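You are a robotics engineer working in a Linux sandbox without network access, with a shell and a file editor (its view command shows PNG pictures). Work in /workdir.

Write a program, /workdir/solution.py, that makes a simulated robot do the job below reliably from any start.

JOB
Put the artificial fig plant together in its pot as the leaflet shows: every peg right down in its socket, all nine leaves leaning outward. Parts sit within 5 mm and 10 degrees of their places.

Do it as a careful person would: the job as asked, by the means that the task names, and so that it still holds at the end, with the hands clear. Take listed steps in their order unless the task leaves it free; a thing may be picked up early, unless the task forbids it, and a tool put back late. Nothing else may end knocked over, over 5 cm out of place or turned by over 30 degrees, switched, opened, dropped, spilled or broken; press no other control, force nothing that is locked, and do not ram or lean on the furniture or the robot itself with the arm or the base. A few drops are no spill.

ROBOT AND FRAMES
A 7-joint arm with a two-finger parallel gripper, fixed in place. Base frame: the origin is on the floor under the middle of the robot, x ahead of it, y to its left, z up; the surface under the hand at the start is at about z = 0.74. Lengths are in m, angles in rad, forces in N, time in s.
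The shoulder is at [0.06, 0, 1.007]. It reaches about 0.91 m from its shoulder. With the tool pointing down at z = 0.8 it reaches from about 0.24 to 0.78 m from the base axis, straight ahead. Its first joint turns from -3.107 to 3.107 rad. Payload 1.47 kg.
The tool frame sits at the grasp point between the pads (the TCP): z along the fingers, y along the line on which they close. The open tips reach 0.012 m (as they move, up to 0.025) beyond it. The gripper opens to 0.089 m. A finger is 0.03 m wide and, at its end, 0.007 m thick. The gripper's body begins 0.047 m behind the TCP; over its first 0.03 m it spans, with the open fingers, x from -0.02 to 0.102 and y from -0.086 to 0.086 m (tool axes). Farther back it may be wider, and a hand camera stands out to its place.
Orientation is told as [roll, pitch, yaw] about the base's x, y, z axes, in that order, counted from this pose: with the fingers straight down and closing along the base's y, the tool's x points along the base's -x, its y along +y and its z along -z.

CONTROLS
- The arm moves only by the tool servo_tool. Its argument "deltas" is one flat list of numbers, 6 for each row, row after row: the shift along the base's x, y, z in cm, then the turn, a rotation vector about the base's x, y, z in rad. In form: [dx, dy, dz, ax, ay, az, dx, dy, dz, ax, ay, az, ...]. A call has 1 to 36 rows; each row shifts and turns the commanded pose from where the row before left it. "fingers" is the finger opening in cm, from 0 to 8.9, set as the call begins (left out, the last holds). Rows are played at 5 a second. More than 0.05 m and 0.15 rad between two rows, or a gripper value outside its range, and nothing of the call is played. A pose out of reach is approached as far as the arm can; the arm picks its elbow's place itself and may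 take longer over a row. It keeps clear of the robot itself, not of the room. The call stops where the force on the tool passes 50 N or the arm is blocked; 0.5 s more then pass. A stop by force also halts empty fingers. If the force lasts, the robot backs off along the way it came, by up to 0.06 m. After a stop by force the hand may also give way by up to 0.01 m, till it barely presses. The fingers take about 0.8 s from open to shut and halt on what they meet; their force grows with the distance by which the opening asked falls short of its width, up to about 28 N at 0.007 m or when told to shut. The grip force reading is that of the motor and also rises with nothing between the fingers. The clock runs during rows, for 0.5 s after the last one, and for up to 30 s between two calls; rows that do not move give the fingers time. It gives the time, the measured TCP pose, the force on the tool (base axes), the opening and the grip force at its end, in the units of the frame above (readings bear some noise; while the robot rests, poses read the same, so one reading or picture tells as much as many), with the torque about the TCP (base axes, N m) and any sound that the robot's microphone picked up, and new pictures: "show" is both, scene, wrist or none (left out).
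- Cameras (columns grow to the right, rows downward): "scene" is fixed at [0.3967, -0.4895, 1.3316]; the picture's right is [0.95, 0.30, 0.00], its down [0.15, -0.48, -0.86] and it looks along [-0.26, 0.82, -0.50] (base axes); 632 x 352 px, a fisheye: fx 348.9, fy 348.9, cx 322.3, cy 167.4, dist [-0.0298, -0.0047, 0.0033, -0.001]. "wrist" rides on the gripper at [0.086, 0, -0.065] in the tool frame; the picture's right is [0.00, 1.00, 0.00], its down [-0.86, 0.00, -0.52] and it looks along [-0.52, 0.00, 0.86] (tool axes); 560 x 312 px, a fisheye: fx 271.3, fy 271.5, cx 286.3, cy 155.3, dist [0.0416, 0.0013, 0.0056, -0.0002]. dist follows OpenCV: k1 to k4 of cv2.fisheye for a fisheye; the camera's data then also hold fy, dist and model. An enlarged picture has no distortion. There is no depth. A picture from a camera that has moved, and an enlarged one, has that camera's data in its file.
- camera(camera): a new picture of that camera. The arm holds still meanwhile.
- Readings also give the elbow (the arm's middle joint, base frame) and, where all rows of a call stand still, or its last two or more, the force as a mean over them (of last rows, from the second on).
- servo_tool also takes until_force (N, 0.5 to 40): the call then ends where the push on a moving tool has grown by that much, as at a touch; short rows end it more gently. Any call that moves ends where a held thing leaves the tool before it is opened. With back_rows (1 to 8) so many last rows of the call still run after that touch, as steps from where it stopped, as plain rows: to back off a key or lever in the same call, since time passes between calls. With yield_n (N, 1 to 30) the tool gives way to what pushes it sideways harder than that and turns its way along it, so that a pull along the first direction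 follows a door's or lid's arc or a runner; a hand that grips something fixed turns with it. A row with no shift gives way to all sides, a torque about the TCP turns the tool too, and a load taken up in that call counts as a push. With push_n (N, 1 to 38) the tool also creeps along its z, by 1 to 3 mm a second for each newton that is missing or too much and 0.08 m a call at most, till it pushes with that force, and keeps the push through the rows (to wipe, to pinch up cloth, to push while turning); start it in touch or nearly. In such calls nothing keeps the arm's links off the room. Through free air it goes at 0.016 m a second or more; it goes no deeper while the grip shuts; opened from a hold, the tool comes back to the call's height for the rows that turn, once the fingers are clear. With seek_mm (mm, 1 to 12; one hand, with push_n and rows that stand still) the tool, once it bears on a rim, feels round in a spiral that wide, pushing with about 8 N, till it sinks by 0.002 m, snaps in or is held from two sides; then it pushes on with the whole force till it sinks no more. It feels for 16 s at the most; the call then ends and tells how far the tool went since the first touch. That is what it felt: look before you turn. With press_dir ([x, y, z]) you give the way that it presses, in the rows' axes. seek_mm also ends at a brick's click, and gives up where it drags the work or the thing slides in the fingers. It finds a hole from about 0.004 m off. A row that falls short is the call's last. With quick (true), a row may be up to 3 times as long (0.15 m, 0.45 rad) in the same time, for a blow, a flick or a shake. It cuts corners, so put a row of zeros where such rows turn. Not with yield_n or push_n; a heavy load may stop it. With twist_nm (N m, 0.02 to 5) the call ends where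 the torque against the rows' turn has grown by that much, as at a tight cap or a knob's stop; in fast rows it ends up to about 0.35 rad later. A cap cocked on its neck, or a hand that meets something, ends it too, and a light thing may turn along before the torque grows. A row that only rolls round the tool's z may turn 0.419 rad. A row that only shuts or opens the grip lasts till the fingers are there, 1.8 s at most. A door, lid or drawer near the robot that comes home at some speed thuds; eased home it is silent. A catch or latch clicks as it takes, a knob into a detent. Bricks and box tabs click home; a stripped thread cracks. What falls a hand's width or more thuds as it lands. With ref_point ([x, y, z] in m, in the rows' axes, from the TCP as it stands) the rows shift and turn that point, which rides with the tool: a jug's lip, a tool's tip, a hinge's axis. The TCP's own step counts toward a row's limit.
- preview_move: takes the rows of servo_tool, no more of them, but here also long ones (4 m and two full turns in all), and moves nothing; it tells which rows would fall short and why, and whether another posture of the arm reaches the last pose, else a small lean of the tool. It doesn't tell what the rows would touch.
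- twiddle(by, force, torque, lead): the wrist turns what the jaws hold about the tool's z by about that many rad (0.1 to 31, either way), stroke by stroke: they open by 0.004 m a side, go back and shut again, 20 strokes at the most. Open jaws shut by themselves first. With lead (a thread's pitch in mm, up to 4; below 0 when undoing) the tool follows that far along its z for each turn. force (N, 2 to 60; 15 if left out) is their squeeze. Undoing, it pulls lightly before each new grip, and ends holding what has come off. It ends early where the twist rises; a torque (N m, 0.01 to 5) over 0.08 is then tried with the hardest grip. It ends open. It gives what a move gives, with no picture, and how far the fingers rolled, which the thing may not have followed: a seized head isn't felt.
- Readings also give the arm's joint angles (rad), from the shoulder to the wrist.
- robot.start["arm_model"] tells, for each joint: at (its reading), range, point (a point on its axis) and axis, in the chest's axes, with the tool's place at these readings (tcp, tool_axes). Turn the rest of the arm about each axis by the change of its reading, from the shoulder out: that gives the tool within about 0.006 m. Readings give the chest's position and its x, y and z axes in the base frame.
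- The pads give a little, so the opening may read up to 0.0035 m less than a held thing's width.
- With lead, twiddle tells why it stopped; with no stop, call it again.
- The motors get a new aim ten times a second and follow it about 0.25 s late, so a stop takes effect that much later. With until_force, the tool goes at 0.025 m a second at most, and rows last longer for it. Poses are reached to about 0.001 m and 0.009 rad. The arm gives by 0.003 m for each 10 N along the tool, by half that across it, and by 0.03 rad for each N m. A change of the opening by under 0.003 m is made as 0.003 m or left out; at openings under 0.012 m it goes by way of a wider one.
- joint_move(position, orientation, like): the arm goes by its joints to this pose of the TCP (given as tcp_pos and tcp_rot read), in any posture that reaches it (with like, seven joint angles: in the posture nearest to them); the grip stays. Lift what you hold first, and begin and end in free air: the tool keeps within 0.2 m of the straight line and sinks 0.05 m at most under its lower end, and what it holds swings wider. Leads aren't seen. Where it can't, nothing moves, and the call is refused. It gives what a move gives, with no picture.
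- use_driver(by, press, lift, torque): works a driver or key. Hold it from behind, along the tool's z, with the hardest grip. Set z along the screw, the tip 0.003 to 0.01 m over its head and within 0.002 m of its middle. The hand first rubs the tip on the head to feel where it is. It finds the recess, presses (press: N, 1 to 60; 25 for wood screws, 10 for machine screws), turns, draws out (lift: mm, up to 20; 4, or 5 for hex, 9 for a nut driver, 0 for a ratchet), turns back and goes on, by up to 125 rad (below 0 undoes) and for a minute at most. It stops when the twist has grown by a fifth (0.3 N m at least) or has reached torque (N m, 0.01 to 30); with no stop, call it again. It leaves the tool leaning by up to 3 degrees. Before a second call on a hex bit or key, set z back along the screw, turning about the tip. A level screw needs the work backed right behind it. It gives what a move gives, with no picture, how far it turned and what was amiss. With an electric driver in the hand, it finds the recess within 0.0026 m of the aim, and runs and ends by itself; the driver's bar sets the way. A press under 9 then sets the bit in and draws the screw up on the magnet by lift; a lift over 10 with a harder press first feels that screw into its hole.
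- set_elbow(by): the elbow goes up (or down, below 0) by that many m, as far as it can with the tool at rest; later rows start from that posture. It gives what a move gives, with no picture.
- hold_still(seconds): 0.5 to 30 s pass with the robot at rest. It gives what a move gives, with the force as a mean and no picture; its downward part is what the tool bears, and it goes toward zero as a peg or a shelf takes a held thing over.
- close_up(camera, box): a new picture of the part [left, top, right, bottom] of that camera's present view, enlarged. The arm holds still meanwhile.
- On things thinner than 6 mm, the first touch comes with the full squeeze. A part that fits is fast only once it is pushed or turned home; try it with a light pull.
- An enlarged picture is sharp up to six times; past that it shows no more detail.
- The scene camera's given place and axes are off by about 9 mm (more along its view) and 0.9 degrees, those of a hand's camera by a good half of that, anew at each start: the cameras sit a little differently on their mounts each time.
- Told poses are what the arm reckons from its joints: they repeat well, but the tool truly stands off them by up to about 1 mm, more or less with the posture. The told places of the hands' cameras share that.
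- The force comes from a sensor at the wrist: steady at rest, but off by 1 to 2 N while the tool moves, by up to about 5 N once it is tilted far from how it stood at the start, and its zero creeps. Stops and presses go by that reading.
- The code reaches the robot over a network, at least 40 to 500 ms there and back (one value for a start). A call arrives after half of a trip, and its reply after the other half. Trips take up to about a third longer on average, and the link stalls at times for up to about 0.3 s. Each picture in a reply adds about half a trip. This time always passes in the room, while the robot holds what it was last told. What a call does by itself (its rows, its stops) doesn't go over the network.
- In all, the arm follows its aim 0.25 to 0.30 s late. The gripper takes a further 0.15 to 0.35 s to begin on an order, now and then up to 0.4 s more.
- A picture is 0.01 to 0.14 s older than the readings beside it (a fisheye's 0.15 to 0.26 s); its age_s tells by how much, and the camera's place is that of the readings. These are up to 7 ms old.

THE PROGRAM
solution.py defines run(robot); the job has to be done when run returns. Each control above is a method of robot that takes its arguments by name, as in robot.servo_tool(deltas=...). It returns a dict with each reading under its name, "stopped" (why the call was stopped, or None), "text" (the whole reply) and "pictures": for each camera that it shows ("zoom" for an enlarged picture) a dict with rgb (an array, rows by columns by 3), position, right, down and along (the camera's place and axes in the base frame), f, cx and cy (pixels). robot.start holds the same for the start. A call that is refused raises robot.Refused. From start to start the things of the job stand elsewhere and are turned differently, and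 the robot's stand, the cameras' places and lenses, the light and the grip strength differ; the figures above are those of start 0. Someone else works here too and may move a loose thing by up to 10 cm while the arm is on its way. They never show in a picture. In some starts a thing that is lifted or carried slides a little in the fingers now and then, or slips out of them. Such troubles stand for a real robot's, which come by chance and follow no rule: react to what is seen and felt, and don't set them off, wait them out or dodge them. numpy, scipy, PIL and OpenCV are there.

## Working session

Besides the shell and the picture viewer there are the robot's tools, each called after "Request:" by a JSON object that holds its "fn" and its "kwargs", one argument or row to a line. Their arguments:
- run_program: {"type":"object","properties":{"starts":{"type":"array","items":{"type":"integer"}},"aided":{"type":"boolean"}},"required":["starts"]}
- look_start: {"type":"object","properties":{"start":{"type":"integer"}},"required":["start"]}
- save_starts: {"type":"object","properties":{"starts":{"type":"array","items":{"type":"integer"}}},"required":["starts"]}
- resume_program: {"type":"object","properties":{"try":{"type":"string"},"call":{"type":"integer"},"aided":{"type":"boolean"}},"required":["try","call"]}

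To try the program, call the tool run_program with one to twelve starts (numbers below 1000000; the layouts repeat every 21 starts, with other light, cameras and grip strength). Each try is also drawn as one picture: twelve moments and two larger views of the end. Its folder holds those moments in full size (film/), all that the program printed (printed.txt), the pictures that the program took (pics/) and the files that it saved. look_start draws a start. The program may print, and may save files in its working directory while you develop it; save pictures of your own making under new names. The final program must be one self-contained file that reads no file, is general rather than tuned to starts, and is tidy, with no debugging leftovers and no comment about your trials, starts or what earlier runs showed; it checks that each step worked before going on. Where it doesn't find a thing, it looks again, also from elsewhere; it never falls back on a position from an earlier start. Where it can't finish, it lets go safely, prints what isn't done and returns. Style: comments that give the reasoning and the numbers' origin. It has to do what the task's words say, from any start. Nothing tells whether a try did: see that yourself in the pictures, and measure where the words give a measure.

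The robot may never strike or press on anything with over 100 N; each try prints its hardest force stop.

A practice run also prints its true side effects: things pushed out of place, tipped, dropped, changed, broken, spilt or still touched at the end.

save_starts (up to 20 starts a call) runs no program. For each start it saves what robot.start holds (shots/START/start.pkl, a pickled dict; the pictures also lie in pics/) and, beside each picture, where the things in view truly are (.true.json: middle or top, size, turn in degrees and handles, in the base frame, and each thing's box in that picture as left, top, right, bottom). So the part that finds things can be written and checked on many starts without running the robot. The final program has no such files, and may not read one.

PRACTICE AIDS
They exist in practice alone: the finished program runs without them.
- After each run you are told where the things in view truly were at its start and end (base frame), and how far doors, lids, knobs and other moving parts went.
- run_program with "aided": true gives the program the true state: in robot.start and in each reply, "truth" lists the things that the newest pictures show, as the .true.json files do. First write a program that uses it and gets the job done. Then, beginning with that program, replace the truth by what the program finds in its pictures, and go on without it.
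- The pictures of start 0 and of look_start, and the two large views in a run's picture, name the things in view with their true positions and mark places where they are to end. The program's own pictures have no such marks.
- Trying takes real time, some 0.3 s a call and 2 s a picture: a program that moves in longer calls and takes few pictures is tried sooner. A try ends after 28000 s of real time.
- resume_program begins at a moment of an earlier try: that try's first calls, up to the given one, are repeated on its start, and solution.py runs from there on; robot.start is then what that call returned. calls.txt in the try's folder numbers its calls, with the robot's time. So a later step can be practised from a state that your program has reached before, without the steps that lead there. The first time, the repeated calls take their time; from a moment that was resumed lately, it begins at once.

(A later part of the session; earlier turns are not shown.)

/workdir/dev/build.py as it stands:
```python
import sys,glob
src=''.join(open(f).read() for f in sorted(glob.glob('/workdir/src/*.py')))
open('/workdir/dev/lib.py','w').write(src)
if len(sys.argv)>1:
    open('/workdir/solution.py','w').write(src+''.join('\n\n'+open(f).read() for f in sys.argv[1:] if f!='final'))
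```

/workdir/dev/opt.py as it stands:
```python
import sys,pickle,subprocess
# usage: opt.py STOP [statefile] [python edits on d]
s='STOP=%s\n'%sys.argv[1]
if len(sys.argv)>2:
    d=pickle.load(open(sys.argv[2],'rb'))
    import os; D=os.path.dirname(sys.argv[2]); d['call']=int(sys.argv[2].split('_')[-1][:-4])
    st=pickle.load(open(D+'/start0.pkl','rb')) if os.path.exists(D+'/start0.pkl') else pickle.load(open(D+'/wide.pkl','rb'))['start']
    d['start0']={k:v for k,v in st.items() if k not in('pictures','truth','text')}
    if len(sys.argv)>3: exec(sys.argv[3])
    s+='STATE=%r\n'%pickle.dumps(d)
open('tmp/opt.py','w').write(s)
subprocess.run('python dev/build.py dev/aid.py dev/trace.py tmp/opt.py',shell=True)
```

```bash
cd /workdir; cat src/h_job.py
```

```text
# ---------------------------------------------------------------- the job

class Job:
    """Looks over the table, then moves one part at a time. Whatever goes wrong raises a Setback, after which
    `advance` goes on from what is then known."""
    PATIENCE = 12  # setbacks in a row, with no part added, before it gives up

    def __init__(self, robot):
        self.hand = Hand(robot)
        self.scene = self.plant = self.planner = None
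        self.table = 0.74  # as the task gives it, until the pot has been measured
        self.held = self.gripped = self.grasp = None  # a part, how it was gripped and how it was last seen to sit
        self.bound_for_plant = False
        self.way_back = None  # the pose to return to when the hand is down among things
        self.clues = []       # where things that are missing were last seen
        self.doubt = False    # whether the plant has to be looked over before the hand comes near it

    # ------------------------------------------------------------ moving and looking

    @property
    def things(self):
        return self.scene.things if self.scene else []

    def router(self, opening=0.0):
        load = self.held and apply(inv(self.grasp.G), self.held.shape.cloud(7 * MM))
        floor = self.plant.cloud[:, 2].max() if self.doubt else 0.0
        return Router(self.hand.joints, Room(self.things, self.table), max(opening, self.hand.opening), load, floor)

    def move(self, path, **how):
        """Follows a path and makes sure that the load is still there. Tells whether the hand got to the end."""
        arrived = self.hand.follow(path, **how)
        if self.held:
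            self.held.T = self.hand.T @ inv(self.grasp.G)
            if self.hand.opening < self.grasp.width - 4 * MM:  # the pads give by 3.5 mm at most
                part, self.held = self.held, None
                self.clues.append(part.middle)
                self.mistrust_plant()
                raise Setback('the %s slipped out of the fingers' % part.name)
        return arrived

    def mistrust_plant(self):
        """After a mishap near it. The pot is so light that it slides away at a touch that cannot be felt."""
        if self.plant and norm(self.hand.T[:2, 3] - self.plant.pot.T[:2, 3]) < 0.3:
            self.doubt = True

    def creep(self, T, step=8 * MM):
        """A short move close to things."""
        if not self.move([T], step=step, swing=0.05, rest=3, until_force=10):
            if not self.held:
                self.hand.joints.barred.append(T)
            self.mistrust_plant()
            raise Setback('the hand met something')

    def withdraw(self):
        if self.way_back is not None:
            T, self.way_back = self.way_back, None
            self.move([T], step=10 * MM, swing=0.05, rest=1)

    def way_to(self, poses, opening=0.0):
        """A path to the first of these poses that can be reached, or None."""
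        self.withdraw()
        hand, router = self.hand, self.router(opening)
        for T in poses:
            path = router.route(hand.T, hand.q, T)
            if path and hand.can_follow(path):
                return path
            if path:
                hand.joints.barred.append(T)
        return None

    def travel(self, *poses, opening=None):
        path = self.way_to(poses, opening or 0.0)
        if path is None or not self.move(path, rest=3, opening=opening):
            self.hand.joints.barred.append(poses[0] if path is None else path[-1])
            if path:
                self.mistrust_plant()
            raise Setback('the arm stopped short' if path else 'no free way for the hand')

    def reaches(self, T):
        """Travels to a pose that can be done without."""
        path = self.way_to([T])
        return path is not None and self.move(path, rest=3)

    def ring(self, target, count, stances, above=0.0):
        """Goes round a target and yields at up to `count` stops. stances: distances and slants, best first."""
        self.withdraw()
        router, stops = self.router(), []
        for heading in bearing(target) + (np.arange(count) + 0.5) * 2 * np.pi / count:
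            for distance, slant in stances:
                T = viewpoint(target, distance, heading, slant * DEG, above)
                q = self.hand.joints.solve(T)
                if q is not None and router.clear(T, q, 30 * MM):
                    stops.append((q[6], T))
                    break
        for _, T in sorted(stops, key=lambda stop: stop[0], reverse=bool(self.hand.q[6] > 0)):
            if self.reaches(T):
                yield T

    # ------------------------------------------------------------ finding things

    def sweep(self):
        """Fisheye pictures of the whole table, from two arcs round the robot that end where the table does. The
        picture's long side lies along the radius, and the fingers are shut to hide little."""
        hand, views = self.hand, []
        start = angle = bearing(hand.T[:3, 3])

        def stop(radius, height, side):
            eye = np.array([0.06 + radius * np.cos(angle), radius * np.sin(angle), self.table + height])
            return viewpoint(eye, 0, angle + side * np.pi / 2, 12 * DEG)

        inner, outer = (0.38, 0.35, 1), (0.57, 0.39, -1)
        hand.grip(0)
        hand.repose(stop(*inner), hand.joints.solve(stop(*inner)))
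        # The top fills 0.25 to 0.5 of a picture from over it, and under 0.1 once the outer arc has left it.
        for arc, way, ended in ((inner, -1, lambda blue: blue < 0.2), (outer, 1, lambda blue: blue < 0.12 and angle > start),
                                (inner, -1, lambda blue: angle < start + 0.45)):
            while True:
                self.reaches(stop(*arc))
                views.append(hand.look())
                if ended(bluish(views[-1].rgb).mean()) or way * (angle - start) > 2.1:
                    break
                angle += way * 17 * DEG
        return views

    def survey(self):
        hand = self.hand
        hand.calibrate([hand.lens])
        views = self.sweep()
        scene = self.scene = Scene(views, self.table)
        # The pot and the holders are large and are seen from all round, so they tell how the camera is turned.
        scene.find(views, FIXTURES[:3])
        hand.calibrate([hand.lens, views[0]], [(t, best_views(t, views, 6)) for t in scene.things], 6 * MM, views)
        for thing in scene.things:
            settle(thing, best_views(thing, views, 4), scene.things, 2 * MM, starts=4)
        scene.find(views, self.missing())
        if self.missing():
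            self.search(lambda: not self.missing())

    def missing(self):
        known = collections.Counter((t.kind, t.size) for t in self.things + [self.held] if t)
        return list((collections.Counter(FIXTURES + STEPS) - known).elements())

    def lose(self, thing):
        self.things.remove(thing)
        self.clues.append(thing.middle)

    def search(self, enough):
        """Looks for what is missing: where it was last seen, and then all over the table until it has enough."""
        self.withdraw()
        self.hand.grip(0)
        low, high = self.scene.edge.min(0), self.scene.edge.max(0)
        places = [p for p in itertools.product(*(np.arange(a + 0.1, b, 0.2) for a, b in zip(low, high)))
                  if self.scene.inside(p) > 0.05 and norm(p) < 0.8]
        clues, self.clues = self.clues, []
        places.sort(key=lambda p: norm(p - (clues[0] if clues else self.hand.T[:3, 3])[:2]))
        for k, place in enumerate(clues + places):
            if not self.missing() or k >= len(clues) and enough():
                return
            target = np.r_[place[:2], self.table + 0.02]
            views = [self.hand.look() for _ in self.ring(target, 6, ((0.33, 28), (0.42, 28), (0.5, 15), (0.42, 42)))]
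            if views:
                for thing in [t for t in self.things if t.kind != 'leaflet' and not self.in_plant(t)]:
                    if norm(thing.middle - target) < 0.2 and all(
                            self.scene.gone(thing, view) for view in best_views(thing, views, 2) or views):
                        self.things.remove(thing)
                self.scene.find(views, self.missing(), target)

    def in_plant(self, thing):
        return self.plant is not None and thing in [self.plant.pot] + self.plant.parts

    def gauge(self):
        """Measures the pot from close by. That gives the table's height, the turn of the three-sided socket and,
        with the fingers, the last word on how the camera sits."""
        hand = self.hand
        pot = next(t for t in self.things if t.kind == 'pot')
        boss = apply(pot.T, UP * POT_BOSS * MM)
        hand.grip(30 * MM)
        views = [hand.look(boss, 0.06) for _ in self.ring(boss, 4, ((0.19, 25), (0.25, 20), (0.32, 15)), 0.1)]
        if len(views) < 2 or fit(pot, views, self.things, [3, 3, 2, 0.2, 0.2, 0.1], 8 * MM) < 0.5:
            self.lose(pot)
            raise Setback('the pot is not where it was')
        hand.grip(20 * MM)
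        hand.calibrate(views + [hand.look(apply(hand.T, UP * 0.01), 0.03)], [(pot, views)], 2.5 * MM, views)
        pot.T = pot.T @ turn(z=key_turn(pot, views))
        self.table = self.scene.table = pot.T[2, 3]
        self.plant, self.planner = Plant(pot), Planner(hand.joints, self.table, self.scene.edge)

    # ------------------------------------------------------------ looking the plant over

    def find_pot(self):
        """Finds the pot near where it stood, by looking in under the leaves."""
        pot = self.plant.pot
        views = [self.hand.look() for _ in self.ring(pot.middle, 8, ((0.45, 42), (0.56, 42), (0.5, 28), (0.55, 15)))]
        found = self.scene.without([pot] + self.plant.parts).find(views, [('pot', None)], pot.middle)
        if not found:
            raise Setback('the pot is not to be seen')
        pot.T = shift(*(found[0].T - pot.T)[:2, 3]) @ pot.T
        self.plant.carry(pot)

    def review(self):
        """Looks at the plant from all round, and keeps in it only the parts that are down in their sockets."""
        plant, pot, X = self.plant, self.plant.pot, self.plant.cloud
        middle = np.r_[pot.T[:2, 3], max(X[:, 2].max() - 0.1, pot.middle[2])]
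        stances = (0.3, 35), (0.36, 35), (0.4, 22), (0.45, 12)
        views = [self.hand.look(X, 0.015) for _ in self.ring(middle, 4, stances)]
        tries = [([d, d, 1, 0.1, 0.1, 0.1], 2 * d * MM) for d in (2, 7)]
        if len(views) < 2 or refit(pot, views, self.things, tries) < 0.5:
            self.find_pot()
            raise Setback('the pot had moved')
        plant.measure(views, self.things)
        self.doubt, astray = False, []
        for part in plant.parts[::-1]:
            if plant.on(part) or part.kind == 'gravel' and plant.parts[1:]:
                continue  # what stands on it shows that it is in place
            agrees = fit_in_place(part, views, self.things)
            if agrees > 0.45 and seated(part, 3 * MM):  # from this far, heights are good to 1 mm
                plant.carry(part)
                continue
            plant.parts.remove(part)
            astray.append(part.name)
            if agrees < 0.6:
                self.lose(part)
        if astray:
            raise Setback('not in place: ' + ', '.join(astray))

    # ------------------------------------------------------------ taking a part

    def order(self):
        return Order(self.planner, self.plant, self.things)

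    def close_look(self, part, *more):
        """An enlarged picture of a part's handle and what is near it, and of other points if given."""
        X = part.cloud(7 * MM)
        return self.hand.look(np.concatenate([X[norm(X - centre(part)) < 0.05], *more]), 4 * MM)

    def take(self, part, for_plant):
        hand = self.hand

        def planned():
            plan = self.order().into_plant(part) if for_plant else self.order().aside(part)
            if plan is None:
                raise Setback('no way to take the %s as it lies' % part.name)
            return plan.grasp

        # One picture tells distance poorly, so the first is taken from beside the way in.
        grasp = planned()
        self.travel(*(part.T @ grasp.G @ shift(0, side * aside, -back) for aside, back in (
            (0.08, 0.08), (0.06, 0.13), (0.04, 0.06), (0, 0.07)) for side in (1, -1)), opening=grasp.opening)
        wide, views = hand.look(), [hand.look(part.cloud(7 * MM), 12 * MM)]
        moved = [t for t in self.things if t is not part and t.kind != 'leaflet' and not self.in_plant(t)
                 and norm(t.middle - centre(part)) < 0.25 and self.scene.gone(t, wide)]
        if all(settle(part, views, self.things, reach) < 0.65 for reach in (6 * MM, 12 * MM, 4 * MM)):
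            moved.append(part)
        for thing in moved:
            self.lose(thing)
        if moved:
            raise Setback('not where it was: ' + ', '.join(t.name for t in moved))
        grasp = planned()
        self.travel(part.T @ grasp.G @ shift(z=-STANDOFF), opening=grasp.opening)
        self.way_back = hand.T
        for back, reach in ((15 * MM, 4 * MM), (0, 2 * MM), (0, 1.5 * MM), (0, 1.5 * MM)):
            view = self.close_look(part)
            if settle(part, views + [view], self.things, reach) < 0.5 or agreement(part.traces[-1:]) < 0.4:
                self.lose(part)
                raise Setback('the %s has moved' % part.name)
            if apart(hand.T @ shift(z=0.02), part.T @ grasp.G @ shift(z=0.02))[0] < 0.6 * MM:
                break
            self.creep(part.T @ grasp.G @ shift(z=-back))
        self.pinch(part, grasp)
        self.bound_for_plant = for_plant

    def pinch(self, part, grasp):
        hand = self.hand
        G, way = inv(part.T) @ hand.T, way_out(part)
        if not -3.5 * MM < hand.grip(0) - grasp.width < 2.5 * MM:
            hand.grip(grasp.opening)
            self.lose(part)
            raise Setback('the fingers did not close on the ' + part.name)
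        self.things.remove(part)
        self.held, self.way_back, self.bound_for_plant = part, None, False
        self.grasp = self.gripped = Grasp(part, centred(part, G))
        self.move([shift(*way * STANDOFF) @ hand.T], step=8 * MM, rest=2)
        self.regard(self.close_look(part))

    def regard(self, view):
        """Measures how the held part sits; it may slide and pivot between the pads. One picture hardly tells
        its distance, so that is kept as it was gripped unless the part has plainly moved."""
        part, G = self.held, self.gripped.G
        view = copy.copy(view)
        view.opening -= 1.6 * MM  # next to the pads their shadow hides the part's edges
        part.T = view.tool @ inv(G)
        pivot = jaws(part, G)
        sight = pivot[:3, 3] - apply(inv(part.T), view.T[:3, 3])
        pivot = pivot @ turn(y=np.arctan2(sight @ pivot[:3, 0], sight[2]))  # z along the line of sight
        tries = ([0.7, 0.3, 0.1, 1.5, 1, 1.5], 2 * MM), ([4, 0.3, 2, 4, 10, 4], 8 * MM)
        if refit(part, [view], self.things, tries, pivot) < 0.6:
            self.bound_for_plant = False
            raise Setback('the %s is not seen as it was gripped' % part.name)
        self.grasp = Grasp(part, inv(part.T) @ view.tool)
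        distance, angle = apart(inv(G) @ pivot, inv(self.grasp.G) @ pivot)
        if distance > 1.5 * MM or angle > 4 * DEG:
            self.gripped = self.grasp

    # ------------------------------------------------------------ putting it in

    def sight(self, part, reach):
        """Measures a base with the part over it or in it. A trunk stands loosely and tips with its load."""
        base = part.base
        X = base.cloud(7 * MM)
        view = self.close_look(part, X[X[:, 2] > X[:, 2].max() - 0.05])
        if part is self.held:
            part.T = view.tool @ inv(self.grasp.G)
        tip, spin = (0.2, 0.1) if base.kind == 'pot' else (1.5, 2)
        tries = [([d, d, d / 2, tip * wide, tip * wide, spin * wide], 2 * d * MM)
                 for d, wide in ((reach / MM / 2, 1), (3, 1.5), (8, 2))]
        start = base.T
        if refit(base, [view], self.things + [part], tries, np.eye(4)) < 0.55:
            base.T, self.doubt = start, True
            raise Setback('the plant is not where it was')
        self.plant.carry(base)
        return view

    def offset(self, reach):
        """Where the tip of the held part's peg is, from where it belongs and in the socket's axes."""
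        part, tip = self.held, UP * -peg_length(self.held)
        self.regard(self.sight(part, reach))
        return apply(inv(part.place) @ part.T, tip) - tip

    def over_seat(self, height, nudge=(0, 0, 0)):
        """The tool's pose with the held part at a height over its seat. nudge: x and y (mm) and a tilt (degrees)."""
        tip = shift(z=-peg_length(self.held))
        return (self.held.place @ shift(nudge[0] * MM, nudge[1] * MM, height)
                @ tip @ turn(y=nudge[2] * DEG) @ inv(tip) @ self.grasp.G)

    def lower(self, nudge):
        """Lines the peg up with its socket and pushes it in. Tells whether it went right down."""
        part, peg = self.held, peg_length(self.held)
        for _ in range(3):  # each move errs by about 0.4 mm; a leaf's slot takes 1.1 along and 0.7 across
            self.creep(self.over_seat(peg + 2.5 * MM, nudge), 4 * MM)
            if (abs(self.offset(1.5 * MM)[:2] / MM - nudge[:2]) < (0.6, 0.35)).all():
                break
        # The trunks give way under the push, so it aims well past the seat and ends by force.
        for push in (5, 8, 12):
            self.move([self.over_seat(-6 * MM, nudge)], step=1.2 * MM, rest=1, until_force=push)
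            height, nudge = self.offset(3 * MM)[2], (0, 0, 0)
            if not MM < height < peg - 5 * MM:  # else it is in the socket, but rubbing
                break
        if abs(height - peg) < 5 * MM:
            # It stands on the socket's rim. That tells what the picture cannot: how far it is from the camera.
            sight = unit(apply(part.T, -UP * peg) - (self.hand.T @ MOUNT @ self.hand.error)[:3, 3])
            part.T = shift(*sight * np.clip((peg - height) / (sight @ part.place[:3, 2]), -8 * MM, 8 * MM)) @ part.T
            self.grasp = self.gripped = Grasp(part, inv(part.T) @ self.hand.T)
        return height < 2 * MM  # that is as well as one picture tells it

    def insert(self):
        plant, part, peg = self.plant, self.held, peg_length(self.held)
        part.base, seats = plant.base(part), plant.seats(part)
        costs = [self.planner.seat_cost(self.planner.socket_room(part.at(place), self.things), place, self.grasp)
                 for place in plant.places(part)]
        self.bound_for_plant = (plant.lacking[0] == (part.kind, part.size) and min(costs) < np.inf
                                and self.grasp.gap(self.grasp.trunk) > -1.5 * MM)
        if not self.bound_for_plant:
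            raise Setback('the %s cannot go in as it is held' % part.name)
        part.seat = seats[np.argmin(costs)]
        # The first look is from over the whole plant, in case it has been moved.
        clear = max(plant.cloud[:, 2].max() + 10 * MM - part.place[2, 3], 35 * MM)
        self.travel(self.over_seat(peg + clear), self.over_seat(peg + 35 * MM))
        self.way_back = self.hand.T
        self.offset(5 * MM)
        self.creep(self.over_seat(peg + 10 * MM))
        self.offset(3 * MM)
        tilt = 4 * (part.kind == 'leaf')  # then one edge of the peg finds the slot first
        if not any(map(self.lower, ((0, 0, 0), (0, 0, 0), (0, 0, tilt), (1.2, 0, -tilt), (-1.2, 0, 0)))):
            self.bound_for_plant = False
            raise Setback('the %s does not go in' % part.name)
        self.let_go(self.grasp.release)
        plant.attach(part, part.seat)
        self.doubt = True
        if fit_in_place(part, [self.sight(part, 6 * MM)], self.things) > 0.55 and seated(part, 1.5 * MM):
            plant.carry(part)
            self.doubt = not plant.lacking  # the finished plant is looked over once more

    def let_go(self, opening):
        """Opens the fingers and draws them back along their own length."""
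        self.things.append(self.held)
        self.held = self.way_back = None
        self.hand.grip(opening)
        self.move([self.hand.T @ shift(z=-STANDOFF)], step=6 * MM, rest=3)

    def park(self):
        part, order = self.held, self.order()
        self.withdraw()
        end = self.planner.parking(part, self.grasp, self.things, lambda T: order.later(part, T))
        if end is None:
            raise Setback('no room to put down the ' + part.name)
        self.travel(shift(z=STANDOFF) @ end @ self.grasp.G)
        self.way_back = self.hand.T
        with contextlib.suppress(Setback):
            self.regard(self.close_look(part))
        self.move([shift(z=6 * MM) @ end @ self.grasp.G], step=10 * MM, until_force=4)
        self.move([shift(z=-MM) @ end @ self.grasp.G], step=1.2 * MM, rest=1, until_force=3)
        part.parked += 1
        self.let_go(self.grasp.opening)
        part.T = settled(part, part.T)
        if settle(part, [self.hand.look(part.cloud(7 * MM), 15 * MM)], self.things, 8 * MM) < 0.65:
            self.lose(part)

    # ------------------------------------------------------------ all of it

    @property
    def lacking(self):
        return self.plant.lacking if self.plant else STEPS

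    def at_hand(self):
        """Whether the thing that is needed next has been found."""
        due = self.lacking[0] if self.plant else FIXTURES[0]
        return any((t.kind, t.size) == due and not self.in_plant(t) for t in self.things)

    def advance(self):
        """Does the next thing that is needed."""
        if self.scene is None:
            self.survey()
        elif self.held and self.bound_for_plant and not self.doubt:
            self.insert()
        elif self.held:
            self.park()
        elif self.doubt:
            self.review()
        elif self.clues or not self.at_hand():
            self.search(self.at_hand)
            if not self.at_hand():
                raise Setback('not found: ' + ', '.join(Thing(*m).name for m in self.missing()))
        elif self.plant is None:
            self.gauge()
        else:
            self.take(*self.order().next(*self.lacking[0]))

    def build(self):
        setbacks, fewest = 0, len(STEPS)
        while (self.lacking or self.doubt) and setbacks < self.PATIENCE:
            try:
                self.advance()
            except (Setback, self.hand.robot.Refused) as setback:
                print('Setback: %s.' % setback)
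                setbacks += 1
                if setbacks % 5 == 0:  # what was out of reach may not be from here
                    self.hand.joints.barred.clear()
            if len(self.lacking) < fewest:
                print('The %s is in.' % self.plant.parts[-1].name)
                setbacks, fewest = 0, len(self.lacking)
                self.hand.joints.barred.clear()

    def leave(self):
        """Puts down what is still in the hand, and lifts the hand clear of everything."""
        with contextlib.suppress(Setback):
            if self.held:
                self.park()
        with contextlib.suppress(Setback):
            self.withdraw()
            if self.held:
                drop = self.held.cloud(7 * MM)[:, 2].min() - self.table + 5 * MM
                self.move([shift(z=-drop) @ self.hand.T], step=4 * MM, rest=1, until_force=3)
                self.let_go(self.grasp.opening)
        up = self.router().rise(self.hand.T, self.hand.q, self.table + 0.4)  # the plant is 0.31 m high
        if up:
            self.hand.follow([up[0]], rest=2)


def run(robot):
    job = Job(robot)
    try:
        job.build()
    finally:
        job.leave()
    if job.lacking:
        print('Not done. Still to be put in:', ', '.join(Thing(*step).name for step in job.lacking))
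    else:
        print('All parts were put in, but the last check could not be made.' if job.doubt else 'The plant is complete.')
```

```bash
cd /workdir; python dev/opt.py 99; python -c "import ast;ast.parse(open('solution.py').read())"; wc -l solution.py; cat dev/aid.py; cat dev/trace.py
```

```text
2311 solution.py
# ---- development helpers
import pickle, time, os
def overlay(view,traces,z=1,flip=True):
    im=cv2.resize((255*(view.rgb/255.)**0.75).astype(np.uint8),None,fx=z,fy=z,interpolation=cv2.INTER_CUBIC)
    for t in traces:
        if t.view is view:
            for u,h in zip(t.u,t.hits()):
                x,y=np.round((u+0.5)*z-0.5).astype(int); im[y:y+2,x:x+2]=(255,255,0) if h else (255,0,0)
    return np.ascontiguousarray(im[::-1,::-1] if flip else im)
NSHOT=[0]
def shot(name,view,things=()):
    NSHOT[0]+=1
    cv2.imwrite('v%03d_%s.jpg'%(NSHOT[0],name.replace(' ','_')),overlay(view,[t for th in things for t in getattr(th,'traces',[])])[...,::-1])
def six(T): return np.round(np.r_[T[:3,3]/MM,rotvec(T[:3,:3])/DEG],2).tolist()
def from_truth(t):
    n=t['name']; c=np.array(t['centre']); R=turn(z=t['yaw']*DEG)
    if 'leaflet' in n: return Thing('leaflet',None,shift(c[0],c[1],0.74)@R@turn(z=np.pi/2))
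    if 'holder' in n: return Thing('holder',None,shift(c[0],c[1],0.74)@R@turn(z=np.pi/2))
    if 'pot' in n: return Thing('pot',None,shift(c[0],c[1],0.74)@R@turn(z=60*DEG))
    if 'gravel' in n: return Thing('gravel',None,shift(c[0],c[1],c[2]-0.008))
    if 'bud' in n: return Thing('bud',None,shift(c[0],c[1],c[2]-0.0185))
    if 'trunk' in n:
        th=Thing('trunk',LENGTHS.index(n.split()[0])); m=apply(turn(z=60*DEG),th.shape.corners); m=(m.min(0)+m.max(0))/2
        th.T=shift(*c)@R@shift(*-m)@turn(z=60*DEG); return th
    if 'leaf' in n:
        th=Thing('leaf',SIZES.index(n.split()[0])); th.T=shift(*c)@R@turn(y=t['tilt']*DEG)@shift(*-th.shape.middle); return th
# ---- development tracing: wraps the job's steps, logs fits and saves overlays
import traceback, builtins
JOB=[None]; LOGF=open('log.txt','w'); TRUTH={}
def L(*a):
    j=JOB[0]; t=j.hand.reply.get('time',0) if j else 0
    LOGF.write('%6.1f #%d '%(t,NCALL[0])+' '.join(str(x) for x in a)+'\n'); LOGF.flush()
_print=print
def print(*a):
    L('>>',*a)
    if not str(a[0]).endswith(' is in.'): _print('%.0f'%JOB[0].hand.reply.get('time',0),*a)
NCALL=[0]; DEEP=[0]
_fit=fit
def fit(thing,views,others,sigma,reach,pivot=None,riders=(),**how):
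    T0=thing.T; a=_fit(thing,views,others,sigma,reach,pivot,riders,**how)
    if not DEEP[0]:
        P=pose(p=thing.shape.middle) if pivot is None else pivot
        if thing.kind in('leaf','trunk','bud') and pivot is None: P=pose(p=UP*np.mean(handle(thing)[:2])*MM)
        L('   fit',thing.name,'r%.1f'%(reach/MM),'a %.2f'%a,[round(float(agreement([t])),2) for t in thing.traces] if len(views)>1 and not riders else '',six(inv(T0@P)@thing.T@P))
        v=views[-1]; v.tr=getattr(v,'tr',{}); v.tr[id(thing)]=thing.traces
        if not hasattr(v,'n'): NSHOT[0]+=1; v.n='v%03d_%d_%s_%s.jpg'%(NSHOT[0],NCALL[0],PHASE[0],thing.name.replace(' ','_'))
        cv2.imwrite(v.n,overlay(v,[t for tr in v.tr.values() for t in tr])[...,::-1],[1,80])
    return a
PHASE=['']
def quiet(cls,name):
    f=getattr(cls,name)
    def g(*a,**k):
        DEEP[0]+=1
        try: return f(*a,**k)
        finally: DEEP[0]-=1
    setattr(cls,name,g)
quiet(Scene,'find'); quiet(Scene,'gone')
def gdesc(G):
    z=-G[:3,2]; y=G[:3,1]; psi=np.degrees(np.arctan2(-y[0],y[1])); zz=turn(z=-psi*DEG)[:3,:3]@z; return 'spin %.0f pitch %.0f'%(psi,np.degrees(np.arctan2(-zz[0],zz[2])))
def traced(name):
    f=getattr(Job,name)
    def g(self,*a,**k):
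        PHASE[0]=name; t0=time.process_time(); L(name.upper(),*[x.name+' '+str(x.T[:3,3].round(3))+' tilt %.0f'%(lean(x.T)/DEG) if isinstance(x,Thing) else gdesc(x.G) if isinstance(x,Grasp) else '' if callable(x) else x for x in a])
        try: return f(self,*a,**k)
        finally:
            if name in('survey','search'): L('  things',*['%s %s %.0f;'%(t.name,t.middle.round(3),lean(t.T)/DEG) for t in self.things if not self.in_plant(t)],'missing',self.missing())
            if name in('survey','gauge'): L('  camera',six(self.hand.error),'table %.4f'%self.table)
            if name=='insert' and self.plant.parts: p=self.plant.parts[-1]; L('  sits',p.name,six(inv(p.seat)@p.sits),'lean %.1f'%(lean(p.T)/DEG))
            if name=='review': L('  reviewed',*['%s %s;'%(p.name,np.round(six(inv(p.seat)@p.sits),1).tolist()) for p in self.plant.parts])
            if name=='gauge' and self.plant: L('  potyaw %.1f'%((bearing(self.plant.pot.T[:3,0])/DEG-60)%120),'true',POTYAW[0]%120)
            if name in('survey','search','gauge','insert','park','review'):
                pickle.dump(dump(self),open('state_%d.pkl'%NCALL[0],'wb'))
    setattr(Job,name,g)
_offset=Job.offset
def offset(self,reach):
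    o=_offset(self,reach); L('   offset',np.round(o/MM,2).tolist(),'rot',np.round(six(inv(self.held.place)@self.held.T)[3:],1).tolist(),terr(self.held)); return o
def terr(part):
    c=[np.array(t['centre']) for t in SEEN[0] if part.name.split()[-1] in t['name']]
    if not c or part.kind!='leaf': return ''
    c=min(c,key=lambda c:norm(c-part.middle)); return 'terr %s'%np.round((apply(inv(part.T),c)-part.shape.middle)/MM,1).tolist()
SEEN=[[]]
Job.offset=offset
def dump(j):
    ix=lambda t:j.things.index(t)
    return dict(error=j.hand.error,table=j.table,white=j.scene.white,edge=j.scene.edge,things=[(t.kind,t.size,t.T,t.parked) for t in j.things],clues=j.clues,T=j.hand.T,
                doubt=j.doubt,held=j.held and (j.held.kind,j.held.size,j.grasp.G,j.bound_for_plant),plant=j.plant and (ix(j.plant.pot) if j.plant.pot in j.things else None,[(ix(p),p.seat) for p in j.plant.parts if p in j.things]))
def restore(j,d):
    j.hand.error=d['error']; j.table=d['table']; s=j.scene=Scene.__new__(Scene); s.table,s.white,s.edge=d['table'],d['white'],d['edge']; s.things=[]; j.clues=d['clues']; j.doubt=d.get('doubt',False)
    for k,z,T,n in d['things']: s.things.append(Thing(k,z,T)); s.things[-1].parked=n
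    if d['plant']:
        j.plant=Plant(s.things[d['plant'][0]]); j.planner=Planner(j.hand.joints,j.table,s.edge)
        for i,seat in d['plant'][1]: j.plant.attach(s.things[i],seat)
    if d['held']: k,z,G,b=d['held']; j.held=Thing(k,z,j.hand.T@inv(G)); j.grasp=j.gripped=Grasp(j.held,G); j.bound_for_plant=b
for n in ('survey','search','gauge','take','pinch','insert','park','let_go','lower','review','find_pot'): traced(n)
class Spy:
    def __init__(s,r):
        s.r=r; s.start=r.start; s.Refused=r.Refused
        if STATE:
            d=pickle.loads(STATE); s.now=r.servo_tool(deltas=[0]*6,show='wrist'); s.start=dict(d['start0'],pictures=s.now['pictures'],width=s.now['width']); NCALL[0]=d['call']+1
    def __getattr__(s,n):
        f=getattr(s.r,n)
        def g(**k):
            rep=f(**k); NCALL[0]+=1
            if n in('servo_tool','joint_move'):
                L('  ',n[:5],len(k.get('deltas',()))//6,{a:round(b,2) for a,b in k.items() if a in('fingers','until_force')},'p',rep['tcp_pos'],'F',rep['wrist_force'],'w',rep['width'],(rep['stopped'] or '')[:60],rep.get('sound') or '')
                Q[0]=rep['joint angles']
            if n=='servo_tool':
                CMD[0]=None if rep['stopped'] or CMD[0] is None else CMD[0]+np.reshape(k['deltas'],(-1,6))[:,:3].sum(0)/100
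            if n=='joint_move': CMD[0]=None
            if n=='preview_move' and 'every row' not in rep['text']: L('   PREVIEW',rep['text'][:200],'q',Q[0])
            if n in('camera','close_up'):
                pic=next(iter(rep['pictures'].values())); R=np.array([pic['right'],pic['down'],pic['along']]).T; p=(pose(R,pic['position'])@inv(MOUNT))[:3,3]
                if CMD[0] is None: CMD[0]=p; L('    @ reset')
                else: L('    @',np.round((p-CMD[0])/MM,2).tolist(),'aim',np.round((p-JOB[0].hand.T[:3,3])/MM,2).tolist())
            if n=='camera' and SAVE_WIDE: cv2.imwrite('w%04d.jpg'%NCALL[0],np.asarray(rep['pictures']['wrist']['rgb'])[::-1,::-1,::-1])
            if n=='camera': WIDE.append((NCALL[0],rep['pictures']['wrist'],JOB[0].hand.opening))
            if rep.get('truth'): SEEN[0]=rep['truth']
            for t in rep.get('truth') or []:
                if 'pot' in t['name']: POTYAW[0]=t['yaw']
                LAST[t.get('id',t['name'])]=t
                old=TRUTH.setdefault(t['name'],[]); c=np.array(t['centre'])
                if not any(norm(c-o)<0.004 for o in old): old.append(c); L('      truth',t['name'],t['centre'],t.get('tilt'))
            return rep
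        return g
Q=[0]; CMD=[None]; POTYAW=[0]; LAST={}; SAVE_WIDE=False; WIDE=[]; STATE=None; STOP=99
_Job=Job; _run=run
class Job(_Job):
    def __init__(self,robot):
        JOB[0]=self; _Job.__init__(self,robot)
        if STATE: self.hand.reply=robot.now; restore(self,pickle.loads(STATE))
    def advance(self):
        if 14-len(self.lacking)>=STOP: raise KeyboardInterrupt
        _Job.advance(self)
def run(robot):
    t0=time.process_time(); spy=Spy(robot); pickle.dump({k:v for k,v in spy.start.items() if k not in('pictures','truth','text')},open('start0.pkl','wb'))
    try: _run(spy)
    except KeyboardInterrupt: pass
    except Exception: L(traceback.format_exc()); _print(traceback.format_exc()[-900:])
    _print('lacking',len(JOB[0].lacking),'cpu %.0f'%(time.process_time()-t0))
    pickle.dump(dict(wide=WIDE,start=robot.start,error=JOB[0].hand.error),open('wide.pkl','wb'))
```

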